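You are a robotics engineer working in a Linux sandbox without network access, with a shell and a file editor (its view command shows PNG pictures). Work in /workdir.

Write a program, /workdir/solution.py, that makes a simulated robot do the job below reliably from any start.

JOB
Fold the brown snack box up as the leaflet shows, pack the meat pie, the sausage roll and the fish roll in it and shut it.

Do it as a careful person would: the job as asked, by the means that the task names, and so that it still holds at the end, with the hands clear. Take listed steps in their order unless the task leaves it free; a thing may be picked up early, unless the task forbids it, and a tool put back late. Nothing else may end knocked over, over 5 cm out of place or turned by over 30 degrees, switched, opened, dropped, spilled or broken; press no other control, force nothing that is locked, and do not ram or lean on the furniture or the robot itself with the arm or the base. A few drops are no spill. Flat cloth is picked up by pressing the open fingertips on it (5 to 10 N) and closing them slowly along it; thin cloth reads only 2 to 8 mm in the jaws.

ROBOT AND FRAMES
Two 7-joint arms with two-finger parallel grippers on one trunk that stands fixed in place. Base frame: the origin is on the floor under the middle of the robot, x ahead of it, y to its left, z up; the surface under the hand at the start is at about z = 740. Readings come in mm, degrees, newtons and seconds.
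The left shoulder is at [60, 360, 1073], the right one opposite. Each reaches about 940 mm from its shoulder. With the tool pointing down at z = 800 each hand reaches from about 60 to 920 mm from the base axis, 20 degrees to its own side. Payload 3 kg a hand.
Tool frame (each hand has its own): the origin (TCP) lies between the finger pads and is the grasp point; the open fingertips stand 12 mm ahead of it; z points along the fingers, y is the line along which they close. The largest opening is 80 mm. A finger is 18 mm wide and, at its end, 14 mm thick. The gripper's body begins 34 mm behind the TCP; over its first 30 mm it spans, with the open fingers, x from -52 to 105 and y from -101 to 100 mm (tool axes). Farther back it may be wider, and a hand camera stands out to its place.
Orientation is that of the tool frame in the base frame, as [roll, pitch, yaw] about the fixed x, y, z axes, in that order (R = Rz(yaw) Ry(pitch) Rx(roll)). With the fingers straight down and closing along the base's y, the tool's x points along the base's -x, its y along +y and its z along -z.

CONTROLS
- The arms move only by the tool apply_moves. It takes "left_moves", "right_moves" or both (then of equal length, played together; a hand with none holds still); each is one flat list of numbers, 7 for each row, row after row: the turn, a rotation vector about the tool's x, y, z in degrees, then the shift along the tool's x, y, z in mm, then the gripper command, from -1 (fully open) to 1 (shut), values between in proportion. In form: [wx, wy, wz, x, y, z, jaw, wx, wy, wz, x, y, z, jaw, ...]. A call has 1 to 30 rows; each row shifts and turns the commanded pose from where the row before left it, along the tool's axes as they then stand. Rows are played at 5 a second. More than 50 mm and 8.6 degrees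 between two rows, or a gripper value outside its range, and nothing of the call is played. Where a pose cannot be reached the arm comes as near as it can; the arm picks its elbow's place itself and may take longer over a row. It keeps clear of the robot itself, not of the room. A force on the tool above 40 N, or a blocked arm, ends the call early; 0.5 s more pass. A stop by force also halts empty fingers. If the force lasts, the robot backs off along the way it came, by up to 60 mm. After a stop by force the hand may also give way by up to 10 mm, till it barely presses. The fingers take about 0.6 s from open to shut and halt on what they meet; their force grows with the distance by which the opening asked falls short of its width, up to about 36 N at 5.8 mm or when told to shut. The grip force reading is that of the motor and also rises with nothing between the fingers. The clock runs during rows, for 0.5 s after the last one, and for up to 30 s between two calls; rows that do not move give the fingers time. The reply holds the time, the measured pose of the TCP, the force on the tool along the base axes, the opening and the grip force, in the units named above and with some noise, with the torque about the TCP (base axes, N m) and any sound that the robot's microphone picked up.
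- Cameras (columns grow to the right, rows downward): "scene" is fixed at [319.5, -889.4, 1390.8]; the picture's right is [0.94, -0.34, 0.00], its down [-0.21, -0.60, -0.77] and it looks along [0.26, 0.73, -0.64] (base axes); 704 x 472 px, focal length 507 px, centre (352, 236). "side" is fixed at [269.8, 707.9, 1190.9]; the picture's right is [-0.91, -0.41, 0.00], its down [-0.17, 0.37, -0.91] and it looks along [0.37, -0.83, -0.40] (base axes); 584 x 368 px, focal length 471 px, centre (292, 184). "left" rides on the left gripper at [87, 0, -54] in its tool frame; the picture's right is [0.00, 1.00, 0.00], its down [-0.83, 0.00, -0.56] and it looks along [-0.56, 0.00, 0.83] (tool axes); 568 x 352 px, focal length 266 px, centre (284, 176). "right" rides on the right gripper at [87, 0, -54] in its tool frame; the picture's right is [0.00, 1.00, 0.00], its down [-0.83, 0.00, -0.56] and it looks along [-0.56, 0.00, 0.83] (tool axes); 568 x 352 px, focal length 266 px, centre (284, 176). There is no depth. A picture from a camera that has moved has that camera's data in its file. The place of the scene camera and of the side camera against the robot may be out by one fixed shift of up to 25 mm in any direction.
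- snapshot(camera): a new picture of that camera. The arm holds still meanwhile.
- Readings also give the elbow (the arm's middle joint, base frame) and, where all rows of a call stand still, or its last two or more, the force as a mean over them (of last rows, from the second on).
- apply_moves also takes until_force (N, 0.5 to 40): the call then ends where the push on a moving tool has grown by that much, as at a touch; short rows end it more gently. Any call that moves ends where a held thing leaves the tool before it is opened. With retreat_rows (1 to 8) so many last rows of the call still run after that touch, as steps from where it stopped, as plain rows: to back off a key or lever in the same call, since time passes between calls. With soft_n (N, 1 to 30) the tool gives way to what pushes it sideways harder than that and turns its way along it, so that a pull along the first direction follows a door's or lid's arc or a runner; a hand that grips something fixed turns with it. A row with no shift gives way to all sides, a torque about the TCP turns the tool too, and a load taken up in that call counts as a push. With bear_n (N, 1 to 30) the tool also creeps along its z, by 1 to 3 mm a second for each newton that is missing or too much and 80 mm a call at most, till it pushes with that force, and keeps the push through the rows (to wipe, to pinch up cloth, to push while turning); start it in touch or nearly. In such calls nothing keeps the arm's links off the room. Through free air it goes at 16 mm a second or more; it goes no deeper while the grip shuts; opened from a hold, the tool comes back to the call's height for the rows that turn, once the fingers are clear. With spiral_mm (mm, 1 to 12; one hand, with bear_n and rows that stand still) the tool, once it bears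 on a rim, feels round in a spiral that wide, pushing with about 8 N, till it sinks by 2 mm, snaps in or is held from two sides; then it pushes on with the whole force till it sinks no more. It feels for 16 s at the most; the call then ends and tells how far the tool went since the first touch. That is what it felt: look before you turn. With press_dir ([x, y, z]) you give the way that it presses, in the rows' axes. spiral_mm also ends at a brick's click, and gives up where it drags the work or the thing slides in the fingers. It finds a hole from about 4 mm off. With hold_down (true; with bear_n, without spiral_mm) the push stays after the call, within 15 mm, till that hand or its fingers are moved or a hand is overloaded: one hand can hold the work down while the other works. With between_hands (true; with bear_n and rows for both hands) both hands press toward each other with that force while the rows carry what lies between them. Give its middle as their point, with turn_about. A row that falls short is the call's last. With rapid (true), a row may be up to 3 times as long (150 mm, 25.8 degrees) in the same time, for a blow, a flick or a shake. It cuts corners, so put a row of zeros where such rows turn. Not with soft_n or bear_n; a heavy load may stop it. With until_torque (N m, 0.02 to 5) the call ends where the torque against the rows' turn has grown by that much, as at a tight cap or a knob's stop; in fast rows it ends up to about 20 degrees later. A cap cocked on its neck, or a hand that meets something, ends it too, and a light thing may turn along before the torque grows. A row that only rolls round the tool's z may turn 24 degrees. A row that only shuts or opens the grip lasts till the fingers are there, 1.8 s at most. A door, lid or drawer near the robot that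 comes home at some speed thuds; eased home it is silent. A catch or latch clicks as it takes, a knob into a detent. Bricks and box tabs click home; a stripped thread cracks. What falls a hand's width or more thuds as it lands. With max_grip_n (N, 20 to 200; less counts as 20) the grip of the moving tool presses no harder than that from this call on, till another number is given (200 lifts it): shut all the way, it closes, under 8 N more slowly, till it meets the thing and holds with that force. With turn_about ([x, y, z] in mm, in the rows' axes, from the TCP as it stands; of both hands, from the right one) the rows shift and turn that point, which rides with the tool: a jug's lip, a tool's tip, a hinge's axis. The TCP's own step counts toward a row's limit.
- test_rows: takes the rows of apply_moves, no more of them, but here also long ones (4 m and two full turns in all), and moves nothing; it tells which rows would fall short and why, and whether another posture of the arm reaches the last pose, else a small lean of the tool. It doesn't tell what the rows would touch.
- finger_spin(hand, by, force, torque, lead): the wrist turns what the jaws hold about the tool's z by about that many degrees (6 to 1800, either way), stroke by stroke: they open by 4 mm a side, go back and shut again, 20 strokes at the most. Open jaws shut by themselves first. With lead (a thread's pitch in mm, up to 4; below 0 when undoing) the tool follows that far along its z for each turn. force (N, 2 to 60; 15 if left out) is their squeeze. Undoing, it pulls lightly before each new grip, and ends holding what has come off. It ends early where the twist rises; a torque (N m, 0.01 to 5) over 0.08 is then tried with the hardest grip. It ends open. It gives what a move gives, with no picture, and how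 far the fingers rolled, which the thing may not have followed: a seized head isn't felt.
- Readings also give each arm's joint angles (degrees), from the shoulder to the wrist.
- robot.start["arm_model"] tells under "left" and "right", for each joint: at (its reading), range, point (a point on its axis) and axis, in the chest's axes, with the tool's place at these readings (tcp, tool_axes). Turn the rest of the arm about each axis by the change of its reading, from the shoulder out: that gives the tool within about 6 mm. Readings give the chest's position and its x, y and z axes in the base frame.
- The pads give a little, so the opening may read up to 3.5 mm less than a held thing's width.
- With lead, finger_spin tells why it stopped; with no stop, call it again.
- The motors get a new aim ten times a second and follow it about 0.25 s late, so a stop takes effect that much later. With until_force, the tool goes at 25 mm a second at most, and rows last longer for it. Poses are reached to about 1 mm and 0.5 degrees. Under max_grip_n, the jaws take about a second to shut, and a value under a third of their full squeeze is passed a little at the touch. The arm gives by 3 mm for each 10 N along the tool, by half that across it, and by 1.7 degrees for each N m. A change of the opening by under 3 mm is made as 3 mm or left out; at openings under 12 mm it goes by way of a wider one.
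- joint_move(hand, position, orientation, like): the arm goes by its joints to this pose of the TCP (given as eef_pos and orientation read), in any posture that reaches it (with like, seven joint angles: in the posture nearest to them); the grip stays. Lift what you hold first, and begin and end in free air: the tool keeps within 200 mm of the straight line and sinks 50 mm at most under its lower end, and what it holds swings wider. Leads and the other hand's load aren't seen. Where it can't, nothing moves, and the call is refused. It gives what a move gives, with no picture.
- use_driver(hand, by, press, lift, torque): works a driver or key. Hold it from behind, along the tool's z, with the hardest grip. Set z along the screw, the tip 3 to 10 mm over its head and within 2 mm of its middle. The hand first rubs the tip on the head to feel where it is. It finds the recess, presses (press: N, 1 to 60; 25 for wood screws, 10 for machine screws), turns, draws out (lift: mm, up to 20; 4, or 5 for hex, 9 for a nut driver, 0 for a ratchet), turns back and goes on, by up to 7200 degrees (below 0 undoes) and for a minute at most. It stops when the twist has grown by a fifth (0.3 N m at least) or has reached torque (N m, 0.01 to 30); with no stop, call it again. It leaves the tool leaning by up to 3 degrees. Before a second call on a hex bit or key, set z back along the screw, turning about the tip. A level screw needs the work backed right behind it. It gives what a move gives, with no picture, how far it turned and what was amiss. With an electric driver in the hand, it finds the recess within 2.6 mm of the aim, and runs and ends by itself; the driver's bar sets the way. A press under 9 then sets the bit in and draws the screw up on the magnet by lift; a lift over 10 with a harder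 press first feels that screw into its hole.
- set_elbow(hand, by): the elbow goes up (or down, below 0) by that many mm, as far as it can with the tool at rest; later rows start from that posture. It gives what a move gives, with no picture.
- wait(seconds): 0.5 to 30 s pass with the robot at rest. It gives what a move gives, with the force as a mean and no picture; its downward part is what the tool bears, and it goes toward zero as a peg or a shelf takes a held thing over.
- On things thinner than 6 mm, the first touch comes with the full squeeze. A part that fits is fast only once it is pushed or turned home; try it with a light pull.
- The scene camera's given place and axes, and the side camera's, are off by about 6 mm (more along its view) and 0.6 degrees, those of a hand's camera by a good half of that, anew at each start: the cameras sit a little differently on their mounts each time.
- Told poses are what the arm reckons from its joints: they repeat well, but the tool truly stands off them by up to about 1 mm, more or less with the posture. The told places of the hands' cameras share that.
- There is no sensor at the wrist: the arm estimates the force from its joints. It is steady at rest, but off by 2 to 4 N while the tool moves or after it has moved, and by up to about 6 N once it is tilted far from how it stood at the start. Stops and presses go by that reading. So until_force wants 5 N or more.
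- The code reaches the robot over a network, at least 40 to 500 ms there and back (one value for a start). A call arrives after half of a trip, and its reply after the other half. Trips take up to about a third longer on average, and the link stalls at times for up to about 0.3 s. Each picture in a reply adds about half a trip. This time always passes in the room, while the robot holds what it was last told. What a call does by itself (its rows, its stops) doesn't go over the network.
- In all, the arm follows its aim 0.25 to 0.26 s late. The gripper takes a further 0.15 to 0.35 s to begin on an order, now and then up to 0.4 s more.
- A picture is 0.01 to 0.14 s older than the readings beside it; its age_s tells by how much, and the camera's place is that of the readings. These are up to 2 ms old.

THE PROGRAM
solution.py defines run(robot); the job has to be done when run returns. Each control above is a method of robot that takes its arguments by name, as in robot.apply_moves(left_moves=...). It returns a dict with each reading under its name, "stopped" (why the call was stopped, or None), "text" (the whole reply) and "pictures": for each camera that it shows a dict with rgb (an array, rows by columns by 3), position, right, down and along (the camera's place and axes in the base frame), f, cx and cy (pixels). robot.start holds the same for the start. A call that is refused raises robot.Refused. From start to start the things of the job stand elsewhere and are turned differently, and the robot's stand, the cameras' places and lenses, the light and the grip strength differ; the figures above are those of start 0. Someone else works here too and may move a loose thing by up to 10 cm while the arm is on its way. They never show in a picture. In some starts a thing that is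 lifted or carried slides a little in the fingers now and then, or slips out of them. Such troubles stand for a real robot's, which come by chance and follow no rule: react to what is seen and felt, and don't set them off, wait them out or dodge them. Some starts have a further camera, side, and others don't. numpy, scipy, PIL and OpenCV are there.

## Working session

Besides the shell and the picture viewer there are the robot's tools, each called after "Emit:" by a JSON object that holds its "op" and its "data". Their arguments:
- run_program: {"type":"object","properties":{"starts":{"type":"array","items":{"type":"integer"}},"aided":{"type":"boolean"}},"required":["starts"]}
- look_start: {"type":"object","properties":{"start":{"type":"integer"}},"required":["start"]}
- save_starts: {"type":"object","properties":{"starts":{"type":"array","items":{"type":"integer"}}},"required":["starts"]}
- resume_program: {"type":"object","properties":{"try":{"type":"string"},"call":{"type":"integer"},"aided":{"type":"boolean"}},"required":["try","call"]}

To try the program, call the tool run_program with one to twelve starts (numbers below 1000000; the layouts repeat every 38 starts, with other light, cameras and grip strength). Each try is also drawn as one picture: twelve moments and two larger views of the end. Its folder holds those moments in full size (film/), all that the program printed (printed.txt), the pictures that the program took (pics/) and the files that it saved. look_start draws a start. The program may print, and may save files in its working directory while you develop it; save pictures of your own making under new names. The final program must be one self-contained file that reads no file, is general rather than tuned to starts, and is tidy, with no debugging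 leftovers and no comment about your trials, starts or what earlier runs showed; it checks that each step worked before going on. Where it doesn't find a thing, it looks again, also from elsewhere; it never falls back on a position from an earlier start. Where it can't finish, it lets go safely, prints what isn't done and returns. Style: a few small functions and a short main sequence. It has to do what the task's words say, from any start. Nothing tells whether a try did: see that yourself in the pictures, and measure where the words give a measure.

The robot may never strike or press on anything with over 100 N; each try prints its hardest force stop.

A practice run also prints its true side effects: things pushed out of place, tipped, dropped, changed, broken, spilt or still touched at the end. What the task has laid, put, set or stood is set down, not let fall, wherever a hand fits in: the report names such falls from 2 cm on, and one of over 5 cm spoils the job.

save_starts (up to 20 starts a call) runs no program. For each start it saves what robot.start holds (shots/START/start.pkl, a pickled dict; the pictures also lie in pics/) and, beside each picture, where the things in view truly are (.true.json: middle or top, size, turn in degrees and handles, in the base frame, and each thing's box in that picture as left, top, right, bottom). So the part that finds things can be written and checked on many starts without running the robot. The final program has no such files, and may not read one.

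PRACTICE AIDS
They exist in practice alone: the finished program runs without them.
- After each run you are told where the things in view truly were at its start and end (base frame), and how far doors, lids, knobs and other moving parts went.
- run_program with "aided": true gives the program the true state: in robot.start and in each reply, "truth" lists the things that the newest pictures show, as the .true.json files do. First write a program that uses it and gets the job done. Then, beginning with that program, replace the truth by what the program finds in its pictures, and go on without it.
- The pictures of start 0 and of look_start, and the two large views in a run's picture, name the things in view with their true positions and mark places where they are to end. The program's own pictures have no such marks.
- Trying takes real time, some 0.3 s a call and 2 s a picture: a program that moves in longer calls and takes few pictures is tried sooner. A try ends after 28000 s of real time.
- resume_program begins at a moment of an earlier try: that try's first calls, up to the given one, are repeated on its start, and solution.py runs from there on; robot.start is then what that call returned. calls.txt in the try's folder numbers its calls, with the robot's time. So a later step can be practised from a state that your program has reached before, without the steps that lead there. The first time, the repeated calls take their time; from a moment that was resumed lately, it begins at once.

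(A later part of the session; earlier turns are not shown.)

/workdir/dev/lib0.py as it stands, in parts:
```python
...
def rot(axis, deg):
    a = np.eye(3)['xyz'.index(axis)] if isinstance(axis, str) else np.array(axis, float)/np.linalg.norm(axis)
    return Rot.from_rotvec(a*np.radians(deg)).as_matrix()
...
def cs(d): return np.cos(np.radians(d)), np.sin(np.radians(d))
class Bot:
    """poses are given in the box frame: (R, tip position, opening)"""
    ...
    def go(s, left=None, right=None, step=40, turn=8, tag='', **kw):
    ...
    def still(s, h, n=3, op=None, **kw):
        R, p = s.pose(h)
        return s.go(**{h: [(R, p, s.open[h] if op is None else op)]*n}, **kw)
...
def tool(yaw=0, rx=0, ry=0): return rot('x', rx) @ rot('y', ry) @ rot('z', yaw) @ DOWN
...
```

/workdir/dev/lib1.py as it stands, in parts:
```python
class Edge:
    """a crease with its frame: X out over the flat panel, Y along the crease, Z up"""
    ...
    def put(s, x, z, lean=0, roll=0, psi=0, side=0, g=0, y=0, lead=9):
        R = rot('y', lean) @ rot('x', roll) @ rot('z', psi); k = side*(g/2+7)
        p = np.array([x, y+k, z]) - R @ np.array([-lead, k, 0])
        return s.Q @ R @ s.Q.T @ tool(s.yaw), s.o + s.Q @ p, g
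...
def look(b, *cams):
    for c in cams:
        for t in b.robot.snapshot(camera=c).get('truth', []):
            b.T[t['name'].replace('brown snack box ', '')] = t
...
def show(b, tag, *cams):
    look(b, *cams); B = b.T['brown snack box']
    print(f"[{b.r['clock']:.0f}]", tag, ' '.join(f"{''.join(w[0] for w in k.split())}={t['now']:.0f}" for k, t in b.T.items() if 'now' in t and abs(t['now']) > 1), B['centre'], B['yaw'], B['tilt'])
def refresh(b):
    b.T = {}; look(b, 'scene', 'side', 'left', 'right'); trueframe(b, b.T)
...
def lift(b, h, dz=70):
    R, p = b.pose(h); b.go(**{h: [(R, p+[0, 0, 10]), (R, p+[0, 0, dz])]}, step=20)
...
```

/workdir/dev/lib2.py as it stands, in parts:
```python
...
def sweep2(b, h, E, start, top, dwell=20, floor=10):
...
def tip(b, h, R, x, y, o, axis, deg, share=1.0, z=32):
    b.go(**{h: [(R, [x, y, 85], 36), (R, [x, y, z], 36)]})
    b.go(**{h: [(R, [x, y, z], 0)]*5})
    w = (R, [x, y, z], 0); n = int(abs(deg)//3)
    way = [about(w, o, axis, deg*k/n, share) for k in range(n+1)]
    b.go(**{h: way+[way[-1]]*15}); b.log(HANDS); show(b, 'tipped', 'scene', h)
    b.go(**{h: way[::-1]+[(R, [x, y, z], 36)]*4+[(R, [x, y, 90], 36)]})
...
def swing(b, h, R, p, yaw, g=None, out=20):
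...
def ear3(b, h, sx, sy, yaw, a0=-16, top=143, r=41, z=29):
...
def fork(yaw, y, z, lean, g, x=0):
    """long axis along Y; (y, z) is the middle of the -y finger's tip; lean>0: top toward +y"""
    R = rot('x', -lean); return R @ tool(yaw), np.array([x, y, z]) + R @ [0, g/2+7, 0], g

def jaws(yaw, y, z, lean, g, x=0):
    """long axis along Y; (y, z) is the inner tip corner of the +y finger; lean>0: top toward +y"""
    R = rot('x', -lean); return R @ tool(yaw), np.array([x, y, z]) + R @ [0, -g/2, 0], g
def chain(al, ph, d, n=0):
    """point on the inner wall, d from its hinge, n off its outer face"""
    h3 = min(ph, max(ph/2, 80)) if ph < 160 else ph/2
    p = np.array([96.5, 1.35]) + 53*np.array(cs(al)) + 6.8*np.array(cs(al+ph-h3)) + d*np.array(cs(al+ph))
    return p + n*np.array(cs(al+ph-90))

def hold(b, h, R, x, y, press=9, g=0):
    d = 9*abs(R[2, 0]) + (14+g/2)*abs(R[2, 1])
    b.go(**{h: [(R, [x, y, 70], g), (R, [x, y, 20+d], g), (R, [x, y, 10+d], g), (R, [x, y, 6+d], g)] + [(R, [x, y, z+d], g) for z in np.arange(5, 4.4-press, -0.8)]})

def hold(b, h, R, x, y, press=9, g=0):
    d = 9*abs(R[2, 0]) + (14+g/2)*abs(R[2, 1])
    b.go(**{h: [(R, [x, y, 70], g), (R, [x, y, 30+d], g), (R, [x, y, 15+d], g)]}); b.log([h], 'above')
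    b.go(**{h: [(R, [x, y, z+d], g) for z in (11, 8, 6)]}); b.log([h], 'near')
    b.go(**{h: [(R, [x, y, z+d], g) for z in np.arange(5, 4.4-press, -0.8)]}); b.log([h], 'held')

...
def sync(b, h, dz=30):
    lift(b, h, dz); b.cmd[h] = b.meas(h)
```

```bash
cd /workdir; cat > dev/e15.py <<'EOF'
def brief(b, tag, h='left'):
    look(b, 'side', 'left'); B = b.T['brown snack box']; T = b.T
    print(tag, ' '.join(f"{''.join(w[0] for w in k.split())}={T[k]['now']:.0f}" for k in ('front wall', 'wall top', 'inner wall', 'right side', 'left side', 'right front ear') if k in T), B['centre'], B['tilt'], 'F', np.array(b.r[h+'_force']), b.r[h+'_opening'], b.r[h+'_finger_force'], 'R', np.array(b.r['right_force']))
def roll(b):
    sync(b, 'right')
    hold(b, 'right', tool(90, rx=10), 0, -230, press=8)
    def G(al, ph, g=0, up=0):
        y, z = chain(al, ph, 44); R = rot('x', (al+ph-90)*0.55)
        return R @ tool(0), np.array([0, y, z]) + R @ [0, 0, up-8], g
    b.go(left=[G(0, 85, 40, 50), G(0, 85, 40)])
    b.go(left=[G(0, 85)]*4+[G(88*t, 85-30*t) for t in np.linspace(0, 1, 25)[1:]]); b.still('left', 15); brief(b, 'up')
    b.go(left=[G(88-38*t, 55+25*t) for t in np.linspace(0, 1, 9)[1:]]+[G(50, 80, 30)]*3+[G(50, 80, 30, 45)]); brief(b, 'rest'); refresh(b)
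    b.go(left=[jaws(0, 150, 100, 15, 80), jaws(0, 150, 60, 20, 80), jaws(0, 142, 39, 20, 80)])
    for p in ((118, 42, 20, 80), (96, 42, 20, 80), (96, 42, 42, 80), (96, 42, 42, 44), (96, 41, 25, 40), (96, 39, 12, 35), (96, 32, 0, 29), (96, 24, 0, 23), (97, 20, 0, 14), (98, 20, 0, 7)):
        b.go(left=[jaws(0, *p)], step=4, turn=4); brief(b, str(p))
    b.still('left', 5, op=0); brief(b, 'shut')
    b.still('left', 4, op=30); brief(b, 'open'); lift(b, 'left', 80)
    lift(b, 'right', 100); refresh(b); show(b, 'end')
def run(robot):
    b = Bot(robot); refresh(b)
    roll(b)
EOF
cat dev/lib0.py dev/lib1.py dev/lib2.py dev/e15.py > solution.py
```

```text
(no output)
```

Emit:
{"op": "resume_program", "data": {"try": "034_start18", "call": 143, "aided": true}}

```text
start 18: the program ran to its end; ended at 281 s after 29 calls; force stops 1, the hardest at 40 N; side effects: snack box roll is still touched; snack box inner is still touched; snack box lid is still touched; picture: runs/039_start18/film.png
truly, at the start (base frame, mm): brown snack box middle [546.0, -108.0, 741.0], turned 180.0 degrees; meat pie middle [449.0, 214.0, 753.0], turned 61.0 degrees; brown snack box inside top [546.0, -110.0, 743.0], turned 180.0 degrees; sausage roll middle [597.0, 192.0, 753.0], turned 77.0 degrees; fish roll middle [654.0, 291.0, 752.0], turned 3.0 degrees; brown snack box right side middle [428.0, -107.0, 741.0], turned to 0.0 degrees (shut 90.0, open 0.0); brown snack box front wall middle [547.0, 15.0, 741.0], turned to -0.0 degrees (shut 90.0, open 0.0); brown snack box right front ear middle [429.0, 15.0, 741.0], turned to -0.0 degrees (shut 90.0, open 0.0); brown snack box back wall middle [545.0, -231.0, 741.0], turned to -0.0 degrees (shut 90.0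, open 0.0); brown snack box inner wall middle [547.0, 75.0, 741.0], turned to -0.0 degrees (shut 90.0, open 0.0); brown snack box wall top middle [547.0, 45.0, 741.0], turned to -0.0 degrees (shut 90.0, open 0.0); brown snack box left side middle [664.0, -109.0, 741.0], turned to 0.0 degrees (shut 90.0, open 0.0); brown snack box right back ear middle [427.0, -230.0, 741.0], turned to 0.0 degrees (shut 90.0, open 0.0); brown snack box left front ear middle [665.0, 14.0, 741.0], turned to -0.0 degrees (shut 90.0, open 0.0); brown snack box left back ear middle [663.0, -231.0, 741.0], turned to 0.0 degrees (shut 90.0, open 0.0); brown snack box lid middle [544.0, -349.0, 741.0], turned to 0.0 degrees (shut 90.0, open 0.0)
truly, at the end (base frame, mm): brown snack box middle [493.0, -141.0, 741.0], turned -179.0 degrees; meat pie middle [449.0, 214.0, 753.0], turned 61.0 degrees; brown snack box inside top [493.0, -143.0, 743.0], turned -179.0 degrees; sausage roll middle [597.0, 192.0, 753.0], turned 77.0 degrees; brown snack box inner wall middle [491.0, -44.0, 810.0], turned to 81.1 degrees (shut 90.0, open 0.0); brown snack box wall top middle [491.0, -22.0, 793.0], turned to 1.0 degrees (shut 90.0, open 0.0); brown snack box lid middle [497.0, -382.0, 741.0], turned to 0.0 degrees (shut 90.0, open 0.0); brown snack box front wall middle [491.0, -34.0, 766.0], turned to 66.8 degrees (shut 90.0, open 0.0); brown snack box left front ear middle [558.0, -44.0, 772.0], turned to 84.5 degrees (shut 90.0, open 0.0); brown snack box right front ear middle [425.0, -47.0, 772.0], turned to 84.9 degrees (shut 90.0, open 0.0); brown snack box back wall middle [495.0, -264.0, 742.0], turned to -0.1 degrees (shut 90.0, open 0.0); brown snack box left lid wing middle [605.0, -384.0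, 742.0], turned to 1.2 degrees (shut 90.0, open 0.0); brown snack box right lid wing middle [389.0, -388.0, 742.0], turned to 0.5 degrees (shut 90.0, open 0.0); brown snack box left back ear middle [562.0, -238.0, 772.0], turned to 79.9 degrees (shut 90.0, open 0.0); brown snack box right back ear middle [428.0, -240.0, 772.0], turned to 81.0 degrees (shut 90.0, open 0.0); brown snack box lid flap middle [499.0, -496.0, 742.0], turned to 0.1 degrees (shut 90.0, open 0.0)
truly, parts that move: brown snack box right side turns from 90 (shut) to 0 (open) degrees: 0 at the start, 0 to 83.9 on the way, 82.6 at the end; brown snack box front wall turns from 90 (shut) to 0 (open) degrees: -0 at the start, -0 to 90.5 on the way, 66.8 at the end; brown snack box right front ear turns from 90 (shut) to 0 (open) degrees: -0 at the start, -0 to 90.5 on the way, 84.9 at the end; brown snack box back wall turns from 90 (shut) to 0 (open) degrees: -0 at the start, -0.1 to 0.6 on the way, -0.1 at the end; brown snack box inner wall turns from 90 (shut) to 0 (open) degrees: -0 at the start, -0 to 82.9 on the way, 81.1 at the end; brown snack box wall top turns from 90 (shut) to 0 (open) degrees: -0 at the start, -0.4 to 1.4 on the way, 1 at the end; brown snack box left side turns from 90 (shut) to 0 (open) degrees: 0 at the start, 0 to 82.4 on the way, 81.4 at the end; brown snack box right back ear turns from 90 (shut) to 0 (open) degrees: 0 at the start, 0 to 81.1 on the way, 81 at the end
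frame [ 490.4 -112.4] 1.0
[254.5] held R p[  -0.4 -230.2    4.9] e[-0.4 -0.2  6.3] F[-3.3  0.2 16.3] op 0.0 21.1
up fw=88 wt=-0 iw=50 rs=84 rfe=89 [492.0, -114.0, 741.0] 0 F [-1.4  3.  10.2] 6.0 25.9 R [-0.2 -4.  14.5]
rest fw=48 wt=-0 iw=78 rs=84 rfe=82 [492.0, -114.0, 742.0] 0 F [ 0.2 -1.1 -1.3] 30.3 0.1 R [ 0.2 -3.7 14. ]
frame [ 491.7 -113.9] 1.0
(118, 42, 20, 80) fw=66 wt=-0 iw=78 rs=83 ls=82 rfe=85 [492.0, -114.0, 742.0] 0 F [ 1.4  2.4 -1.1] 80.1 0.1 R [-0.7 -4.5 15. ]
(96, 42, 20, 80) fw=90 wt=-0 iw=78 rs=83 ls=82 rfe=90 [492.0, -114.0, 742.0] 0 F [0.6 6.1 0.2] 80.1 0.0 R [-0.4 -4.4 15. ]
(96, 42, 42, 80) fw=90 wt=-0 iw=78 rs=83 ls=81 rfe=90 [492.0, -114.0, 742.0] 1 F [1.2 4.2 0.1] 80.1 0.0 R [-1.2 -5.9 15.2]
[281.1]  L p[ 1.2 74.9 64.6] e[0. 0. 0.] F[ 1.7 -0.2  0.3] op 44.0 0.0 stopped in row 3 (right hand): the force on the tool passed its limit at 40 N (the readings are from after the stop); the commanded pose is now the measured one
```

```bash
cd /workdir; cat >> dev/lib2.py <<'EOF'

def jawpath(p, q, yaw=0, dg=4, dl=4, dp=4):
    p, q = np.array(p, float), np.array(q, float); d = np.abs(q-p)
    n = int(np.ceil(max(d[3]/dg, d[2]/dl, np.hypot(d[0], d[1])/dp, 1)))
    if d[3] > 0: n = max(1, int(d[3]//3.2)) if d[3]/n < 3.2 else n
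    return [jaws(yaw, *(p+(q-p)*k/n)) for k in range(1, n+1)]
EOF
python - <<'EOF'
s=open('/workdir/dev/e15.py').read()
s=s.replace("""    for p in ((118, 42, 20, 80), (96, 42, 20, 80), (96, 42, 42, 80), (96, 42, 42, 44), (96, 41, 25, 40), (96, 39, 12, 35), (96, 32, 0, 29), (96, 24, 0, 23), (97, 20, 0, 14), (98, 20, 0, 7)):
        b.go(left=[jaws(0, *p)], step=4, turn=4); brief(b, str(p))
""","""    last = (142, 39, 20, 80)
    for p in ((118, 42, 20, 80), (96, 42, 25, 80), (97, 42, 42, 80), (97, 42, 42, 44), (97, 41, 25, 40), (97, 39, 12, 36), (97, 32, 0, 29), (97, 24, 0, 22), (97, 20, 0, 14), (98, 20, 0, 7)):
        b.go(left=jawpath(last, p), step=8); brief(b, str(p)); last = p
""")
open('/workdir/dev/e15.py','w').write(s)
EOF
cat dev/lib0.py dev/lib1.py dev/lib2.py dev/e15.py > solution.py
```

```text
(no output)
```

Emit:
{"op": "resume_program", "data": {"try": "034_start18", "call": 143, "aided": true}}

```text
start 18: the program ran to its end; ended at 301 s after 61 calls; force stops 0; side effects: none; picture: runs/040_start18/film.png
truly, at the start (base frame, mm): brown snack box middle [546.0, -108.0, 741.0], turned 180.0 degrees; meat pie middle [449.0, 214.0, 753.0], turned 61.0 degrees; brown snack box inside top [546.0, -110.0, 743.0], turned 180.0 degrees; sausage roll middle [597.0, 192.0, 753.0], turned 77.0 degrees; fish roll middle [654.0, 291.0, 752.0], turned 3.0 degrees; brown snack box right side middle [428.0, -107.0, 741.0], turned to 0.0 degrees (shut 90.0, open 0.0); brown snack box front wall middle [547.0, 15.0, 741.0], turned to -0.0 degrees (shut 90.0, open 0.0); brown snack box right front ear middle [429.0, 15.0, 741.0], turned to -0.0 degrees (shut 90.0, open 0.0); brown snack box back wall middle [545.0, -231.0,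 741.0], turned to -0.0 degrees (shut 90.0, open 0.0); brown snack box inner wall middle [547.0, 75.0, 741.0], turned to -0.0 degrees (shut 90.0, open 0.0); brown snack box wall top middle [547.0, 45.0, 741.0], turned to -0.0 degrees (shut 90.0, open 0.0); brown snack box left side middle [664.0, -109.0, 741.0], turned to 0.0 degrees (shut 90.0, open 0.0); brown snack box right back ear middle [427.0, -230.0, 741.0], turned to 0.0 degrees (shut 90.0, open 0.0); brown snack box left front ear middle [665.0, 14.0, 741.0], turned to -0.0 degrees (shut 90.0, open 0.0); brown snack box left back ear middle [663.0, -231.0, 741.0], turned to 0.0 degrees (shut 90.0, open 0.0); brown snack box lid middle [544.0, -349.0, 741.0], turned to 0.0 degrees (shut 90.0, open 0.0)
truly, at the end (base frame, mm): brown snack box middle [492.0, -113.0, 742.0], turned -179.0 degrees; meat pie middle [449.0, 214.0, 753.0], turned 61.0 degrees; brown snack box inside top [492.0, -115.0, 743.0], turned -179.0 degrees; sausage roll middle [597.0, 192.0, 753.0], turned 77.0 degrees; fish roll middle [654.0, 291.0, 752.0], turned 3.0 degrees; brown snack box inner wall middle [490.0, -7.0, 798.0], turned to 83.9 degrees (shut 90.0, open 0.0); brown snack box wall top middle [490.0, 17.0, 787.0], turned to 27.1 degrees (shut 90.0, open 0.0); brown snack box front wall middle [490.0, 0.0, 762.0], turned to 51.6 degrees (shut 90.0, open 0.0); brown snack box right front ear middle [427.0, -19.0, 770.0], turned to 84.9 degrees (shut 90.0, open 0.0); brown snack box left front ear middle [555.0, -16.0, 770.0], turned to 84.1 degrees (shut 90.0, open 0.0); brown snack box lid middle [496.0, -355.0, 741.0], turned to 0.1 degrees (shut 90.0, open 0.0); brown snack box back wall middle [494.0, -237.0, 742.0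], turned to -0.1 degrees (shut 90.0, open 0.0); brown snack box right lid wing middle [389.0, -360.0, 742.0], turned to 0.3 degrees (shut 90.0, open 0.0); brown snack box left lid wing middle [604.0, -356.0, 742.0], turned to 1.2 degrees (shut 90.0, open 0.0); brown snack box right side middle [399.0, -115.0, 768.0], turned to 86.9 degrees (shut 90.0, open 0.0); brown snack box left side middle [586.0, -112.0, 768.0], turned to 85.9 degrees (shut 90.0, open 0.0)
truly, parts that move: brown snack box right side turns from 90 (shut) to 0 (open) degrees: 0 at the start, 0 to 87.7 on the way, 86.9 at the end; brown snack box front wall turns from 90 (shut) to 0 (open) degrees: -0 at the start, -0 to 90.9 on the way, 51.6 at the end; brown snack box right front ear turns from 90 (shut) to 0 (open) degrees: -0 at the start, -0 to 94.5 on the way, 84.9 at the end; brown snack box back wall turns from 90 (shut) to 0 (open) degrees: -0 at the start, -0.3 to 0.7 on the way, -0.1 at the end; brown snack box inner wall turns from 90 (shut) to 0 (open) degrees: -0 at the start, -0 to 122.7 on the way, 83.9 at the end; brown snack box wall top turns from 90 (shut) to 0 (open) degrees: -0 at the start, -0.4 to 56.7 on the way, 27.1 at the end; brown snack box left side turns from 90 (shut) to 0 (open) degrees: 0 at the start, 0 to 87.7 on the way, 85.9 at the end; brown snack box right back ear turns from 90 (shut) to 0 (open) degrees: 0 at the start, 0 to 81.1 on the way, 81.1 at the end
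frame [ 490.4 -112.4] 1.0
[254.3] held R p[   0.2 -229.3    4.8] e[0.2 0.7 6.2] F[-3.8 -0.  16.2] op 0.0 21.1
up fw=88 wt=-0 iw=50 rs=84 rfe=89 [492.0, -114.0, 741.0] 0 F [0.8 4.  9.8] 5.8 25.9 R [-0.7 -5.1 14.8]
rest fw=48 wt=-0 iw=78 rs=84 rfe=82 [492.0, -114.0, 742.0] 0 F [ 0.3 -1.1 -0.9] 30.3 0.1 R [-1.1 -5.  14.8]
frame [ 491.9 -113.7] 1.0
(118, 42, 20, 80) fw=66 wt=-0 iw=78 rs=83 ls=82 rfe=85 [492.0, -114.0, 742.0] 0 F [ 1.5  2.9 -1. ] 80.1 0.0 R [-0.7 -3.9 15.1]
(96, 42, 25, 80) fw=91 wt=-0 iw=78 rs=82 ls=81 rfe=94 [492.0, -114.0, 742.0] 0 F [1.6 6.1 0. ] 80.1 0.2 R [-1.4 -5.2 15.1]
(97, 42, 42, 80) fw=90 wt=-0 iw=78 rs=82 ls=81 rfe=90 [492.0, -114.0, 742.0] 0 F [ 1.6  2.8 -1.3] 80.1 0.0 R [-1.  -5.  15.1]
(97, 42, 42, 44) fw=90 wt=-0 iw=78 rs=82 ls=81 rfe=90 [492.0, -114.0, 742.0] 0 F [1.9 2.1 0.6] 44.4 0.9 R [-0.7 -5.2 15. ]
(97, 41, 25, 40) fw=90 wt=3 iw=100 rs=82 ls=81 rfe=90 [492.0, -114.0, 743.0] 1 F [2.2 4.6 1.2] 38.2 2.2 R [-0.7 -4.7 14.8]
(97, 39, 12, 36) fw=90 wt=5 iw=108 rs=82 ls=81 rfe=91 [492.0, -114.0, 741.0] 0 F [-1.   4.1  6.1] 36.0 2.0 R [ 0.1 -4.4 14.4]
(97, 32, 0, 29) fw=90 wt=12 iw=112 rs=83 ls=83 rfe=91 [492.0, -114.0, 741.0] 0 F [-5.2  7.6 21.9] 33.0 9.1 R [ 0.6 -5.2 13.7]
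(97, 24, 0, 22) fw=90 wt=16 iw=115 rs=84 ls=84 rfe=90 [492.0, -114.0, 741.0] 0 F [-5.5  3.1 31.6] 30.8 21.1 R [ 1.3 -5.  13. ]
(97, 20, 0, 14) fw=90 wt=29 iw=117 rs=85 ls=85 rfe=90 [492.0, -114.0, 741.0] 0 F [-2.7 -2.9 24.4] 26.0 20.3 R [ 0.6 -5.1 13.7]
(98, 20, 0, 7) fw=90 wt=39 iw=120 rs=86 ls=86 rfe=90 [493.0, -114.0, 742.0] 0 F [  0.4 -10.9  15.1] 20.7 22.7 R [ 0.4 -3.6 13.6]
shut fw=91 wt=57 iw=122 rs=88 ls=88 rfe=90 [493.0, -114.0, 742.0] 0 F [ 1.5 -3.   8.6] 9.0 20.0 R [ 0.  -4.2 14.3]
open fw=90 wt=42 iw=119 rs=88 ls=88 rfe=90 [492.0, -114.0, 742.0] 0 F [ 0.1 -3.3  1.9] 30.3 0.8 R [-0.3 -3.9 14.6]
frame [ 492.4 -113.5] 0.9
[300] end iw=84 wt=27 fw=52 rfe=85 lfe=84 llw=1 rs=87 ls=86 [492.0, -113.0, 742.0] -179.0 0
```

```bash
cd /workdir; cat dev/e11.py; cat dev/e10.py | head -40; cat runs/030_start18/printed.txt | cut -c1-200
```

```text
def run(robot):
    b = Bot(robot); b.frame(546.2, -109, -1.2)
    E = Edge(91.5, -55, 0, 180, 53.2); h = 'right'
    b.go(right=[E.on(a, 25, 12) for a in range(120, 136, 5)], step=5); show(b, '135', h)
    R, p = b.pose('left'); b.go(left=[(R, p+[0, 0, 30]), (R, p+[0, 100, 130])])
    b.go(right=[E.on(a, 25-(a-135)*0.7, 14) for a in range(140, 171, 5)], step=3); show(b, '170', h); b.log([h])
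    robot.wait(seconds=8); show(b, '170', h)
    b.go(right=[E.on(a, 25-max(0, a-135)*0.7, 14) for a in range(160, 29, -10)], step=10); show(b, 'rest', h, 'scene')
    robot.wait(seconds=10); show(b, 'rest', h, 'scene')
def run(robot):
    b = Bot(robot); trueframe(b)
    RH = tool(180, rx=-12)
    E = Edge(-91.5, -25, 180, 90, 53.2)
    b.go(left=[(tool(-90), [40, 250, 220], 0), (RH, [25, 35, 90], 0)], right=E.put(60, 60, lead=14))
    hold(b, 'left', RH, 25, 35, press=8)
    pry(b, 'right', E); refresh(b)
    sweep(b, 'right', Edge(-91.5, -55, 180, 0, 53.2), 126)
    lift(b, 'left', 100); refresh(b)
    E = Edge(91.5, -45, 0, 90, 53.2)
    RH = tool(0, rx=-12)
    b.go(right=[(tool(45), [-100, -220, 120], 0), (tool(90), [150, -200, 120], 0)], left=[(tool(-90), [0, 120, 120], 0), (RH, [-15, 35, 100], 0)])
    hold(b, 'left', RH, -15, 35, press=8)
    pry(b, 'right', E); refresh(b)
    sweep(b, 'right', Edge(91.5, -55, 0, 180, 53.2), 126)
    lift(b, 'left', 100); refresh(b)
    b.go(left=[(tool(-90), [0, 150, 100], 0)], right=(tool(90), [130, -150, 100], 0))
    hold(b, 'left', tool(-90), 0, 150, press=6, g=0)
    ear(b, 'right', 1, -1, 90); ear(b, 'right', -1, -1, 90)
    lift(b, 'left', 100); refresh(b)
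    hold(b, 'right', tool(90), 0, -170, press=6, g=0)
    ear(b, 'left', 1, 1, -90); ear(b, 'left', -1, 1, -90)
    lift(b, 'right', 100); refresh(b); show(b, 'end')
frame [ 497.6 -110.8] 2.0
swing left 3.3s [ -3.5  15.5  49.9 135.5 -20.3  35.9 -26.1] [199.1, 304.9, 1362.9] [-0.2 -0.2  0.1] clock: 49.4
swing right 8.4s [   7.6   34.2    9.7   94.6   -0.6   70.9 -165. ] [301.0, -314.1, 1287.9] [-0.1  0.2 -0.2] clock: 57.8
[70.5]  L p[-46.9  70.8 133.9] e[-2.4  0.8  0.5] F[-4.6  3.6 -2.5] op 2.6 25.9 R p[110.6 -75.    8.3] e[ 2.6 -0.   4.8] F[ 2.3 -0.3 10. ] op 0.0 20.8
[70] tipped rs=81 rbe=-19 ls=27 rfe=-19 bw=8 llw=2 l=3 [514.0, -110.0, 793.0] -178.0 31
frame [ 498.1 -111.3] 2.2
[78] creased rfe=-19 rs=86 ls=7 llw=1 rbe=-19 [498.0, -111.0, 741.0] -178.0 0
[101.3]  L p[-25.5  35.2   4.1] e[-0.5  0.2  7.6] F[-4.7  0.4 17.1] op 0.0 18.1 R p[ 62.4 -34.7  21.8] e[2.3 0.3 6.8] F[ 1.  -2.3 16.2] op 0.0 20.8
[101] swept rfe=-19 lbe=-32 rs=86 ls=148 llw=1 rbe=-19 lfe=-32 [496.0, -112.0, 741.0] -179.0 0
[105] rest rfe=-19 lbe=-14 rs=86 ls=86 llw=1 rbe=-19 lfe=-14 [497.0, -112.0, 741.0] -179.0 0
frame [ 496.6 -111.8] 1.4
[120.6]  R p[  57.2 -119.2   15.4] e[0. 0. 0.] F[ 0.8 -1.9 -0.7] op 0.0 20.7 stopped in row 16 (left hand): the force on the tool passed its limit at 40 N (the readings are from after the stop); the c
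```

```bash
cd /workdir; cat >> dev/lib2.py <<'EOF'

def brief(b, tag, h='left', names=('front wall', 'wall top', 'inner wall', 'right side', 'left side', 'right front ear'), cams=('side', 'left')):
    look(b, *cams); B = b.T['brown snack box']; T = b.T
    print(tag, ' '.join(f"{''.join(w[0] for w in k.split())}={T[k]['now']:.0f}" for k in names if k in T), B['centre'], B['tilt'], 'L', np.array(b.r['left_force']), 'R', np.array(b.r['right_force']), b.r[h+'_opening'], b.r[h+'_finger_force'])
def crease_top(b):
    swing(b, 'left', tool(-90), [35, 156, 100], -90)
    swing(b, 'right', tool(90), [-94, -62, 120], 90)
    hold(b, 'left', tool(-90), 35, 157, press=6)
    tip(b, 'right', tool(90), -93.5, -62, (0, 149.5, 1.35), 'x', -45, 0.25, z=35)
    lift(b, 'left'); refresh(b); show(b, 'creased')
def far_side(b):
    RP = tool(180, ry=20)
    swing(b, 'right', RP, [108, -75, 100], 180)
    b.go(left=(tool(-90), [-94.5, 70, 100], 36))
    hold(b, 'right', RP, 108, -75, press=4)
    tip(b, 'left', tool(-90), -94.5, 70, (91.5, 0, 1.35), 'y', 44, 0.55, z=38)
    lift(b, 'right'); refresh(b); show(b, 'creased')
    RH = tool(0, rx=-12)
    b.go(left=(RH, [-25, 35, 100], 0), right=Edge(91.5, -35, 0, 180, 53.2).put(80, 80, 25))
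    hold(b, 'left', RH, -25, 35, press=8)
    sweep2(b, 'right', Edge(91.5, -35, 0, 180, 53.2), 15, 158)
    lift(b, 'left', 100); refresh(b)
def ears(b):
    swing(b, 'left', tool(-90), [0, 185, 140], -90)
    b.go(right=(tool(90), [100, -140, 100], 40))
    hold(b, 'left', tool(-90), 0, 185, press=7)
    for sx in (1, -1): ear3(b, 'right', sx, -1, 90, top=156, r=45, z=25)
    lift(b, 'left', 100); refresh(b)
    b.go(right=[(tool(90), [0, -180, 100], 0)])
    hold(b, 'right', tool(90), 0, -180, press=7)
    for sx in (1, -1): ear3(b, 'left', sx, 1, -90, top=156, r=45, z=25)
    lift(b, 'right', 100); refresh(b); show(b, 'end')
EOF
cat > dev/e16.py <<'EOF'
def run(robot):
    b = Bot(robot); refresh(b)
    crease_top(b); far_side(b); ears(b)
EOF
cat dev/lib0.py dev/lib1.py dev/lib2.py dev/e16.py > solution.py
```

```text
(no output)
```

Emit:
{"op": "resume_program", "data": {"try": "030_start18", "call": 24, "aided": true}}

```text
start 18: the program ran to its end; ended at 215 s after 94 calls; force stops 0; side effects: none; picture: runs/041_start18/film.png
truly, at the start (base frame, mm): brown snack box middle [546.0, -108.0, 741.0], turned 180.0 degrees; meat pie middle [449.0, 214.0, 753.0], turned 61.0 degrees; brown snack box inside top [546.0, -110.0, 743.0], turned 180.0 degrees; sausage roll middle [597.0, 192.0, 753.0], turned 77.0 degrees; fish roll middle [654.0, 291.0, 752.0], turned 3.0 degrees; brown snack box right side middle [428.0, -107.0, 741.0], turned to 0.0 degrees (shut 90.0, open 0.0); brown snack box front wall middle [547.0, 15.0, 741.0], turned to -0.0 degrees (shut 90.0, open 0.0); brown snack box right front ear middle [429.0, 15.0, 741.0], turned to -0.0 degrees (shut 90.0, open 0.0); brown snack box back wall middle [545.0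, -231.0, 741.0], turned to -0.0 degrees (shut 90.0, open 0.0); brown snack box inner wall middle [547.0, 75.0, 741.0], turned to -0.0 degrees (shut 90.0, open 0.0); brown snack box wall top middle [547.0, 45.0, 741.0], turned to -0.0 degrees (shut 90.0, open 0.0); brown snack box left side middle [664.0, -109.0, 741.0], turned to 0.0 degrees (shut 90.0, open 0.0); brown snack box right back ear middle [427.0, -230.0, 741.0], turned to 0.0 degrees (shut 90.0, open 0.0); brown snack box left front ear middle [665.0, 14.0, 741.0], turned to -0.0 degrees (shut 90.0, open 0.0); brown snack box left back ear middle [663.0, -231.0, 741.0], turned to 0.0 degrees (shut 90.0, open 0.0); brown snack box lid middle [544.0, -349.0, 741.0], turned to 0.0 degrees (shut 90.0, open 0.0)
truly, at the end (base frame, mm): brown snack box middle [489.0, -115.0, 742.0], turned -179.0 degrees; meat pie middle [449.0, 214.0, 753.0], turned 61.0 degrees; brown snack box inside top [489.0, -117.0, 743.0], turned -179.0 degrees; sausage roll middle [597.0, 192.0, 753.0], turned 77.0 degrees; brown snack box right front ear middle [423.0, -18.0, 769.0], turned to 81.1 degrees (shut 90.0, open 0.0); brown snack box front wall middle [487.0, 8.0, 742.0], turned to 0.4 degrees (shut 90.0, open 0.0); brown snack box wall top middle [486.0, 38.0, 742.0], turned to 7.9 degrees (shut 90.0, open 0.0); brown snack box back wall middle [491.0, -238.0, 742.0], turned to -0.0 degrees (shut 90.0, open 0.0); brown snack box lid middle [493.0, -356.0, 741.0], turned to 0.0 degrees (shut 90.0, open 0.0); brown snack box left front ear middle [552.0, -15.0, 770.0], turned to 80.0 degrees (shut 90.0, open 0.0); brown snack box right back ear middle [427.0, -214.0, 769.0], turned to 80.8 degrees (shut 90.0, open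 0.0); brown snack box inner wall middle [486.0, 67.0, 746.0], turned to -1.4 degrees (shut 90.0, open 0.0); brown snack box right side middle [396.0, -116.0, 768.0], turned to 87.1 degrees (shut 90.0, open 0.0); brown snack box left back ear middle [555.0, -212.0, 770.0], turned to 80.4 degrees (shut 90.0, open 0.0); brown snack box right lid wing middle [385.0, -361.0, 742.0], turned to 0.4 degrees (shut 90.0, open 0.0); brown snack box left lid wing middle [601.0, -358.0, 742.0], turned to 1.3 degrees (shut 90.0, open 0.0)
truly, parts that move: brown snack box right side turns from 90 (shut) to 0 (open) degrees: 0 at the start, 0 to 90.6 on the way, 87.1 at the end; brown snack box front wall turns from 90 (shut) to 0 (open) degrees: -0 at the start, -1.9 to 0.5 on the way, 0.4 at the end; brown snack box right front ear turns from 90 (shut) to 0 (open) degrees: -0 at the start, -19.4 to 144 on the way, 81.1 at the end; brown snack box back wall turns from 90 (shut) to 0 (open) degrees: -0 at the start, -2.7 to 11.8 on the way, -0 at the end; brown snack box inner wall turns from 90 (shut) to 0 (open) degrees: -0 at the start, -2.9 to 9.2 on the way, -1.4 at the end; brown snack box wall top turns from 90 (shut) to 0 (open) degrees: -0 at the start, -0 to 35.6 on the way, 7.9 at the end; brown snack box left side turns from 90 (shut) to 0 (open) degrees: 0 at the start, 0 to 146.9 on the way, 85.4 at the end; brown snack box right back ear turns from 90 (shut) to 0 (open) degrees: 0 at the start, -19 to 143.4 on the way, 80.8 at the end
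d wt=9 rs=78 rbe=-19 lfe=1 bw=12 rfe=-19 ls=37 l=5 llw=4 [523.0, -112.0, 806.0] 180.0 41
frame [ 495.4 -113.8] 1.3
[100] creased rfe=-19 rs=86 ls=9 wt=9 llw=1 rbe=-19 lfe=1 [495.0, -114.0, 741.0] -179.0 0
[107.5] held L p[-25.7  34.7   4.8] e[-0.7 -0.3  4.8] F[-1.8  2.7 12.2] op 0.0 18.0
[122.2]  L p[-27.2  34.8   4.5] e[-2.2 -0.2  4.5] F[-3.8  1.6 12.3] op 0.0 17.6 R p[ 62.8 -34.4  21.8] e[2.7 0.6 6.8] F[ 2.7 -1.2 15.2] op 0.0 20.9
[122] swept rfe=-19 lbe=-28 rs=86 ls=147 wt=9 llw=1 rbe=-19 lfe=-28 [493.0, -114.0, 741.0] -180.0 0
[126] rest rfe=-19 lbe=-12 rs=86 ls=85 wt=9 llw=1 rbe=-19 lfe=-12 [493.0, -115.0, 741.0] -180.0 0
frame [ 493.4 -114.4] 0.3
swing left 3.9s [-12.4  16.8  45.3 132.7 -19.7  37.  -41.9] [216.0, 334.0, 1359.1] [-0.   0.   0.1] clock: 131.9
[138.8] held L p[  0.5 185.4   3.1] e[0.5 0.4 5.3] F[-3.1  3.  15.3] op 0.0 17.3
[150.0]  L p[  1.1 186.4   3.2] e[1.1 1.4 5.4] F[-0.8  4.8 14.8] op 0.0 17.7 R p[ 73.8 -54.3  26.6] e[ 0.6 -2.2  1.6] F[-0.8 -6.8  2. ] op 2.7 25.9
[150] ear ls=91 rs=86 lbe=143 rfe=-19 wt=2 lfe=-12 iw=-2 rbe=-19 llw=1 [501.0, -113.0, 742.0] -178.0 0
[154] rest ls=85 rs=86 lbe=80 rfe=-19 wt=2 lfe=-12 iw=-1 rbe=-19 llw=1 [494.0, -114.0, 742.0] -179.0 0
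[166.8]  L p[  2.2 187.5   3.2] e[2.2 2.5 5.4] F[ 1.1  7.2 13.8] op 0.0 17.5 R p[-72.7 -53.4  25.6] e[ 0.5 -1.3  0.6] F[ 0.3 -7.4  3.6] op 2.7 25.9
[167] ear ls=85 rs=90 lbe=80 rfe=-19 wt=2 lfe=-12 iw=-2 rbe=143 llw=1 [488.0, -112.0, 741.0] 178.0 0
[171] rest ls=85 rs=87 lbe=80 rfe=-19 wt=2 lfe=-12 iw=-1 rbe=81 llw=1 [493.0, -113.0, 742.0] 180.0 0
frame [ 491.2 -113.6] -0.2
[180.0] held R p[  -0.3 -179.5    3.5] e[-0.3  0.5  5.7] F[-5.4 -2.5 16.5] op 0.0 20.5
[191.0]  L p[72.9 53.1 25.5] e[-0.2  1.   0.5] F[-3.3  3.4  3.3] op 2.7 25.3 R p[   1.7 -180.5    3.6] e[ 1.7 -0.5  5.8] F[-0.8 -4.8 14.8] op 0.0 20.3
[191] ear rbe=81 iw=-2 wt=8 lbe=80 rs=87 lfe=144 rfe=-19 ls=91 llw=1 [499.0, -115.0, 741.0] 178.0 0
[195] rest rbe=81 iw=-2 wt=8 lbe=80 rs=87 lfe=80 rfe=-19 ls=86 llw=1 [494.0, -115.0, 742.0] 179.0 0
[208.0]  L p[-72.5  51.8  25.4] e[ 0.7 -0.3  0.4] F[ 3.8 -0.5 -0.1] op 2.7 26.0 R p[   1.8 -179.5    3.4] e[1.8 0.5 5.6] F[-0.4 -2.2 14.7] op 0.0 20.4
[208] ear rbe=81 iw=-1 wt=8 lbe=80 rs=90 lfe=80 rfe=144 ls=85 llw=1 [485.0, -114.0, 741.0] -178.0 0
[212] rest rbe=81 iw=-1 wt=8 lbe=80 rs=87 lfe=80 rfe=81 ls=85 llw=1 [490.0, -115.0, 742.0] -179.0 0
frame [ 488.8 -114.6] 1.0
[214] end rfe=81 wt=8 lfe=80 rbe=81 iw=-1 rs=87 lbe=80 llw=1 ls=85 [489.0, -115.0, 742.0] -179.0 0
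```

```bash
cd /workdir; tail -3 runs/041_start18/calls.txt; cat > dev/e17.py <<'EOF'
def chain(al, ph, d, n=0):
    return np.array([96.5, 1.35]) + 53*np.array(cs(al)) + d*np.array(cs(al+ph)) + n*np.array(cs(al+ph-90))
def roll(b):
    b.go(left=[fork(0, 235, 70, 20, 0)], right=(tool(90, rx=10), [0, -230, 100], 0))
    hold(b, 'right', tool(90, rx=10), 0, -230, press=8)
    def P(ph):
        lean = np.interp(ph, [30, 60], [20, 3])
        y, z = chain(0, ph, 59.5, 1.35); b_ = np.interp(ph, [0, 20, 70, 100], [5, 12, 12, 16])
        y, z = np.array([y, z]) - b_*np.array(cs(max(ph, 90-lean)))
        R = rot('x', -lean); return R @ tool(0), np.array([0, y, max(z, 11.5*(ph < 35))]) + R @ [0, 14, 0], 0
    R, p, g = P(8)
    b.go(left=[(R, p+[0, 14, 30], 0), (R, p+[0, 14, 5], 0), (R, p+[0, 10, 0], 0)])
    for lo, hi in ((8, 40), (40, 100), (100, 153)):
        b.go(left=[P(a) for a in range(lo, hi, 4)], step=5); brief(b, f'b{hi}')
    b.still('left', 15)
    b.go(left=[P(a) for a in range(145, 80, -10)]+[fork(0, 175, 85, 0, 0)], step=12); brief(b, 'rest')
    def G(al, ph, g=0, up=0):
        y, z = chain(al, ph, 50); R = rot('x', (al+ph-90)*0.55)
        return R @ tool(0), np.array([0, y, z]) + R @ [0, 0, up-8], g
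    b.go(left=[G(0, 85, 40, 50), G(0, 85, 40)])
    b.go(left=[G(0, 85)]*4+[G(88*t, 85-30*t) for t in np.linspace(0, 1, 25)[1:]]); b.still('left', 15); brief(b, 'up')
    b.go(left=[G(88-38*t, 55+25*t) for t in np.linspace(0, 1, 9)[1:]]+[G(50, 80, 30)]*3+[G(50, 80, 30, 45)]); brief(b, 'rest'); refresh(b)
    b.go(left=[jaws(0, 150, 100, 15, 80), jaws(0, 150, 60, 20, 80), jaws(0, 142, 39, 20, 80)])
    last = (142, 39, 20, 80)
    for p in ((96, 42, 25, 80), (97, 42, 42, 80), (97, 42, 42, 48), (97, 41, 25, 44), (97, 39, 12, 40), (97, 32, 0, 33), (97, 26, 0, 26), (97, 22, 0, 18), (98, 20, 0, 11), (98, 20, 0, 7)):
        b.go(left=jawpath(last, p), step=8); brief(b, str(p)); last = p
    b.still('left', 5, op=0); brief(b, 'shut')
    b.still('left', 4, op=30); brief(b, 'open'); lift(b, 'left', 80)
    lift(b, 'right', 100); refresh(b); show(b, 'end')
def run(robot):
    b = Bot(robot); refresh(b)
    roll(b)
EOF
cat dev/lib0.py dev/lib1.py dev/lib2.py dev/e17.py > solution.py
```

```text
116 214.5 s snapshot
117 214.7 s snapshot
118 214.9 s snapshot
```

Emit:
{"op": "resume_program", "data": {"try": "041_start18", "call": 114, "aided": true}}

```text
start 18: the program ran to its end; ended at 207 s after 5 calls; force stops 2, the hardest at 40 N; side effects: none; picture: runs/042_start18/film.png
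truly, at the start (base frame, mm): brown snack box middle [546.0, -108.0, 741.0], turned 180.0 degrees; meat pie middle [449.0, 214.0, 753.0], turned 61.0 degrees; brown snack box inside top [546.0, -110.0, 743.0], turned 180.0 degrees; sausage roll middle [597.0, 192.0, 753.0], turned 77.0 degrees; fish roll middle [654.0, 291.0, 752.0], turned 3.0 degrees; brown snack box right side middle [428.0, -107.0, 741.0], turned to 0.0 degrees (shut 90.0, open 0.0); brown snack box front wall middle [547.0, 15.0, 741.0], turned to -0.0 degrees (shut 90.0, open 0.0); brown snack box right front ear middle [429.0, 15.0, 741.0], turned to -0.0 degrees (shut 90.0, open 0.0); brown snack box back wall middle [545.0, -231.0, 741.0], turned to -0.0 degrees (shut 90.0, open 0.0); brown snack box inner wall middle [547.0, 75.0, 741.0], turned to -0.0 degrees (shut 90.0, open 0.0); brown snack box wall top middle [547.0, 45.0, 741.0], turned to -0.0 degrees (shut 90.0, open 0.0); brown snack box left side middle [664.0, -109.0, 741.0], turned to 0.0 degrees (shut 90.0, open 0.0); brown snack box right back ear middle [427.0, -230.0, 741.0], turned to 0.0 degrees (shut 90.0, open 0.0); brown snack box left front ear middle [665.0, 14.0, 741.0], turned to -0.0 degrees (shut 90.0, open 0.0); brown snack box left back ear middle [663.0, -231.0, 741.0], turned to 0.0 degrees (shut 90.0, open 0.0); brown snack box lid middle [544.0, -349.0, 741.0], turned to 0.0 degrees (shut 90.0, open 0.0)
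truly, at the end (base frame, mm): brown snack box middle [508.0, -112.0, 741.0], turned 174.0 degrees; meat pie middle [449.0, 214.0, 753.0], turned 61.0 degrees; brown snack box inside top [508.0, -114.0, 743.0], turned 174.0 degrees; sausage roll middle [597.0, 192.0, 753.0], turned 77.0 degrees; fish roll middle [654.0, 291.0, 752.0], turned 3.0 degrees; brown snack box left front ear middle [629.0, -6.0, 767.0], turned to -31.3 degrees (shut 90.0, open 0.0); brown snack box lid middle [483.0, -352.0, 741.0], turned to 0.0 degrees (shut 90.0, open 0.0); brown snack box back wall middle [495.0, -235.0, 741.0], turned to -0.0 degrees (shut 90.0, open 0.0); brown snack box left back ear middle [562.0, -217.0, 770.0], turned to 80.2 degrees (shut 90.0, open 0.0); brown snack box right back ear middle [434.0, -203.0, 770.0], turned to 80.1 degrees (shut 90.0, open 0.0); brown snack box left lid wing middle [590.0, -367.0, 742.0], turned to 1.3 degrees (shut 90.0, open 0.0); brown snack box right lid wing middle [375.0, -344.0, 742.0], turned to 0.3 degrees (shut 90.0, open 0.0); brown snack box lid flap middle [471.0, -465.0, 742.0], turned to 0.0 degrees (shut 90.0, open 0.0); leaflet middle [915.0, -32.0, 873.0], turned -97.0 degrees; brown snack box inner wall middle [528.0, 69.0, 746.0], turned to -1.5 degrees (shut 90.0, open 0.0); brown snack box wall top middle [524.0, 40.0, 742.0], turned to 7.8 degrees (shut 90.0, open 0.0)
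truly, parts that move: brown snack box right side turns from 90 (shut) to 0 (open) degrees: 0 at the start, 0 to 90.7 on the way, 86.6 at the end; brown snack box front wall turns from 90 (shut) to 0 (open) degrees: -0 at the start, -2 to 0.4 on the way, 0.3 at the end; brown snack box right front ear turns from 90 (shut) to 0 (open) degrees: -0 at the start, -19.4 to -0 on the way, -19.2 at the end; brown snack box back wall turns from 90 (shut) to 0 (open) degrees: -0 at the start, -2.8 to 12 on the way, -0 at the end; brown snack box inner wall turns from 90 (shut) to 0 (open) degrees: -0 at the start, -2.7 to 9.2 on the way, -1.5 at the end; brown snack box wall top turns from 90 (shut) to 0 (open) degrees: -0 at the start, -0 to 34.8 on the way, 7.8 at the end; brown snack box left side turns from 90 (shut) to 0 (open) degrees: 0 at the start, 0 to 147 on the way, 85.3 at the end; brown snack box right back ear turns from 90 (shut) to 0 (open) degrees: 0 at the start, -19 to 143.3 on the way, 80.1 at the end
frame [ 508.  -112.4] -6.0
[207.4]  L p[205.7 186.9  43.1] e[0. 0. 0.] F[ 0.7 -0.2  0.2] op 0.0 20.5 R p[   1.3 -195.6  102.9] e[0. 0. 0.] F[ 1.2  0.6 -1.2] op 0.0 0.0 left hand out of reach, approached as far as the arm can: row 5 (row 5: joint 7 at its end (1 is at the shoulder); short by 16.0 mm and 8.0 degrees)
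```

```bash
cd /workdir; paste <(sed -n 60,120p runs/041_start18/calls.txt) <(sed -n 60,120p runs/042_start18/calls.txt) | grep -v "snapshot.*snapshot"; head -12 runs/041_start18/printed.txt | cut -c1-200
```

```text
60 108.8 s apply_moves	60 108.9 s apply_moves
61 115.4 s apply_moves	61 115.5 s apply_moves
62 117.6 s apply_moves	62 117.8 s apply_moves
63 122.2 s apply_moves	63 122.4 s apply_moves
65 126.0 s apply_moves	65 126.2 s apply_moves
67 128.0 s apply_moves	67 128.2 s apply_moves
72 131.9 s joint_move	72 132.1 s joint_move
73 135.0 s apply_moves	73 135.1 s apply_moves
74 138.8 s apply_moves	74 139.0 s apply_moves
75 140.2 s apply_moves	75 140.4 s apply_moves
76 146.4 s apply_moves	76 146.4 s apply_moves
77 150.0 s apply_moves	77 150.0 s apply_moves
80 153.9 s apply_moves	80 154.2 s apply_moves
83 157.1 s apply_moves	83 157.3 s apply_moves
84 163.2 s apply_moves	84 163.4 s apply_moves
85 166.8 s apply_moves	85 167.0 s apply_moves
88 170.8 s apply_moves	88 171.0 s apply_moves
91 173.0 s apply_moves	91 173.2 s apply_moves
96 176.3 s apply_moves	96 176.6 s apply_moves
97 180.0 s apply_moves	97 180.2 s apply_moves
98 181.6 s apply_moves	98 181.9 s apply_moves
99 187.4 s apply_moves	99 183.2 s apply_moves
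100 191.0 s apply_moves	100 186.8 s apply_moves
103 195.2 s apply_moves	103 191.0 s apply_moves
106 198.5 s apply_moves	106 194.4 s apply_moves
107 204.3 s apply_moves	107 197.3 s apply_moves
108 208.0 s apply_moves	108 201.0 s apply_moves
111 211.9 s apply_moves	111 202.7 s apply_moves
114 214.1 s apply_moves	114 204.9 s apply_moves
	119 207.4 s apply_moves
frame [ 497.6 -110.8] 2.0
swing left 4.1s [-17.7  35.4  51.6 122.1 -42.6  42.4 -25.6] [293.9, 367.1, 1301.1] [-0.1  0.5 -0.4] clock: 48.7
swing right 4.3s [ 38.8  -2.8 -11.  157.8  -1.4  24.9 -62.9] [120.9, -331.0, 1392.9] [ 0.4 -0.1  0.1] clock: 53.0
[56.4] held L p[ 34.8 156.6   3.5] e[-0.2 -0.4  4.9] F[-2.4  3.4 11.2] op 0.0 19.9
[67.1]  L p[ 35.7 155.4   4.6] e[ 0.7 -1.6  6. ] F[-1.3  1.9 13. ] op 0.0 20.5 R p[-94.2  24.1 173.8] e[-0.7  0.3 -0.9] F[ 2.9 -1.3 -6.3] op 2.7 26.0
[67] tipped rs=88 rbe=-19 fw=-1 wt=36 rfe=-19 iw=9 bw=-3 l=-1 [495.0, -72.0, 847.0] -179.0 43
frame [ 494.8 -113.1] 1.2
[74] creased wt=9 rs=86 rbe=-19 lfe=1 rfe=-19 [495.0, -113.0, 742.0] -179.0 0
swing right 3.8s [   6.5   32.5   10.8  104.6   -0.7   62.8 -164.1] [295.0, -318.2, 1296.0] [-0.1  0.  -0.4] clock: 78.3
[82.8] held R p[108.5 -74.6   6.8] e[0.5 0.4 2.7] F[-2.5 -1.8  9.4] op 0.0 20.6
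[92.7]  L p[-21.1  72.1 158.1] e[-4.2  2.1  1.2] F[-6.6  5.4  0.5] op 2.9 25.9 R p[111.8 -76.1   8.5] e[ 3.8 -1.1  4.4] F[ 5.2 -3.6  8.9] op 0.0 20.4
[93] tipped wt=9 rs=78 rbe=-19 lfe=1 bw=12 rfe=-19 ls=37 l=5 llw=4 [523.0, -112.0, 806.0] 180.0 41
```

```bash
cd /workdir; ls runs/042_start18/film runs/042_start18/pics | tr '\n' ' '; ls runs/041_start18/pics | tr '\n' ' '
```

```text
runs/042_start18/film: 00_42s.png 01_57s.png 02_73s.png 03_84s.png 04_99s.png 05_116s.png 06_129s.png 07_146s.png 08_163s.png 09_183s.png 10_205s.png 11_207s.png  runs/042_start18/pics: 144_scene.json 144_scene.png 145_side.json 145_side.png 146_left.json 146_left.png 147_right.json 147_right.png 032_right.json 032_right.png 033_scene.json 033_scene.png 034_side.json 034_side.png 035_left.json 035_left.png 036_right.json 036_right.png 047_scene.json 047_scene.png 048_right.json 048_right.png 052_scene.json 052_scene.png 053_side.json 053_side.png 054_left.json 054_left.png 055_right.json 055_right.png 065_scene.json 065_scene.png 066_left.json 066_left.png 070_scene.json 070_scene.png 071_side.json 071_side.png 072_left.json 072_left.png 073_right.json 073_right.png 083_right.json 083_right.png 085_right.json 085_right.png 087_scene.json 087_scene.png 088_side.json 088_side.png 089_left.json 089_left.png 090_right.json 090_right.png 099_right.json 099_right.png 100_scene.json 100_scene.png 102_right.json 102_right.png 103_scene.json 103_scene.png 108_right.json 108_right.png 109_scene.json 109_scene.png 111_right.json 111_right.png 112_scene.json 112_scene.png 114_scene.json 114_scene.png 115_side.json 115_side.png 116_left.json 116_left.png 117_right.json 117_right.png 124_left.json 124_left.png 125_scene.json 125_scene.png 127_left.json 127_left.png 128_scene.json 128_scene.png 133_left.json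 133_left.png 134_scene.json 134_scene.png 136_left.json 136_left.png 137_scene.json 137_scene.png 139_scene.json 139_scene.png 140_side.json 140_side.png 141_left.json 141_left.png 142_right.json 142_right.png 
```

View /workdir/runs/042_start18/film/09_183s.png

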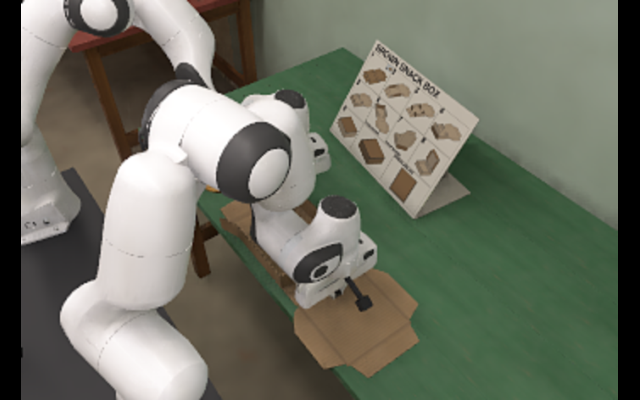

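```bash
cd /workdir; sed -i 's/^    roll(b)$/    ears(b); roll(b)/' dev/e17.py; cat dev/lib0.py dev/lib1.py dev/lib2.py dev/e17.py > solution.py
```

```text
(no output)
```

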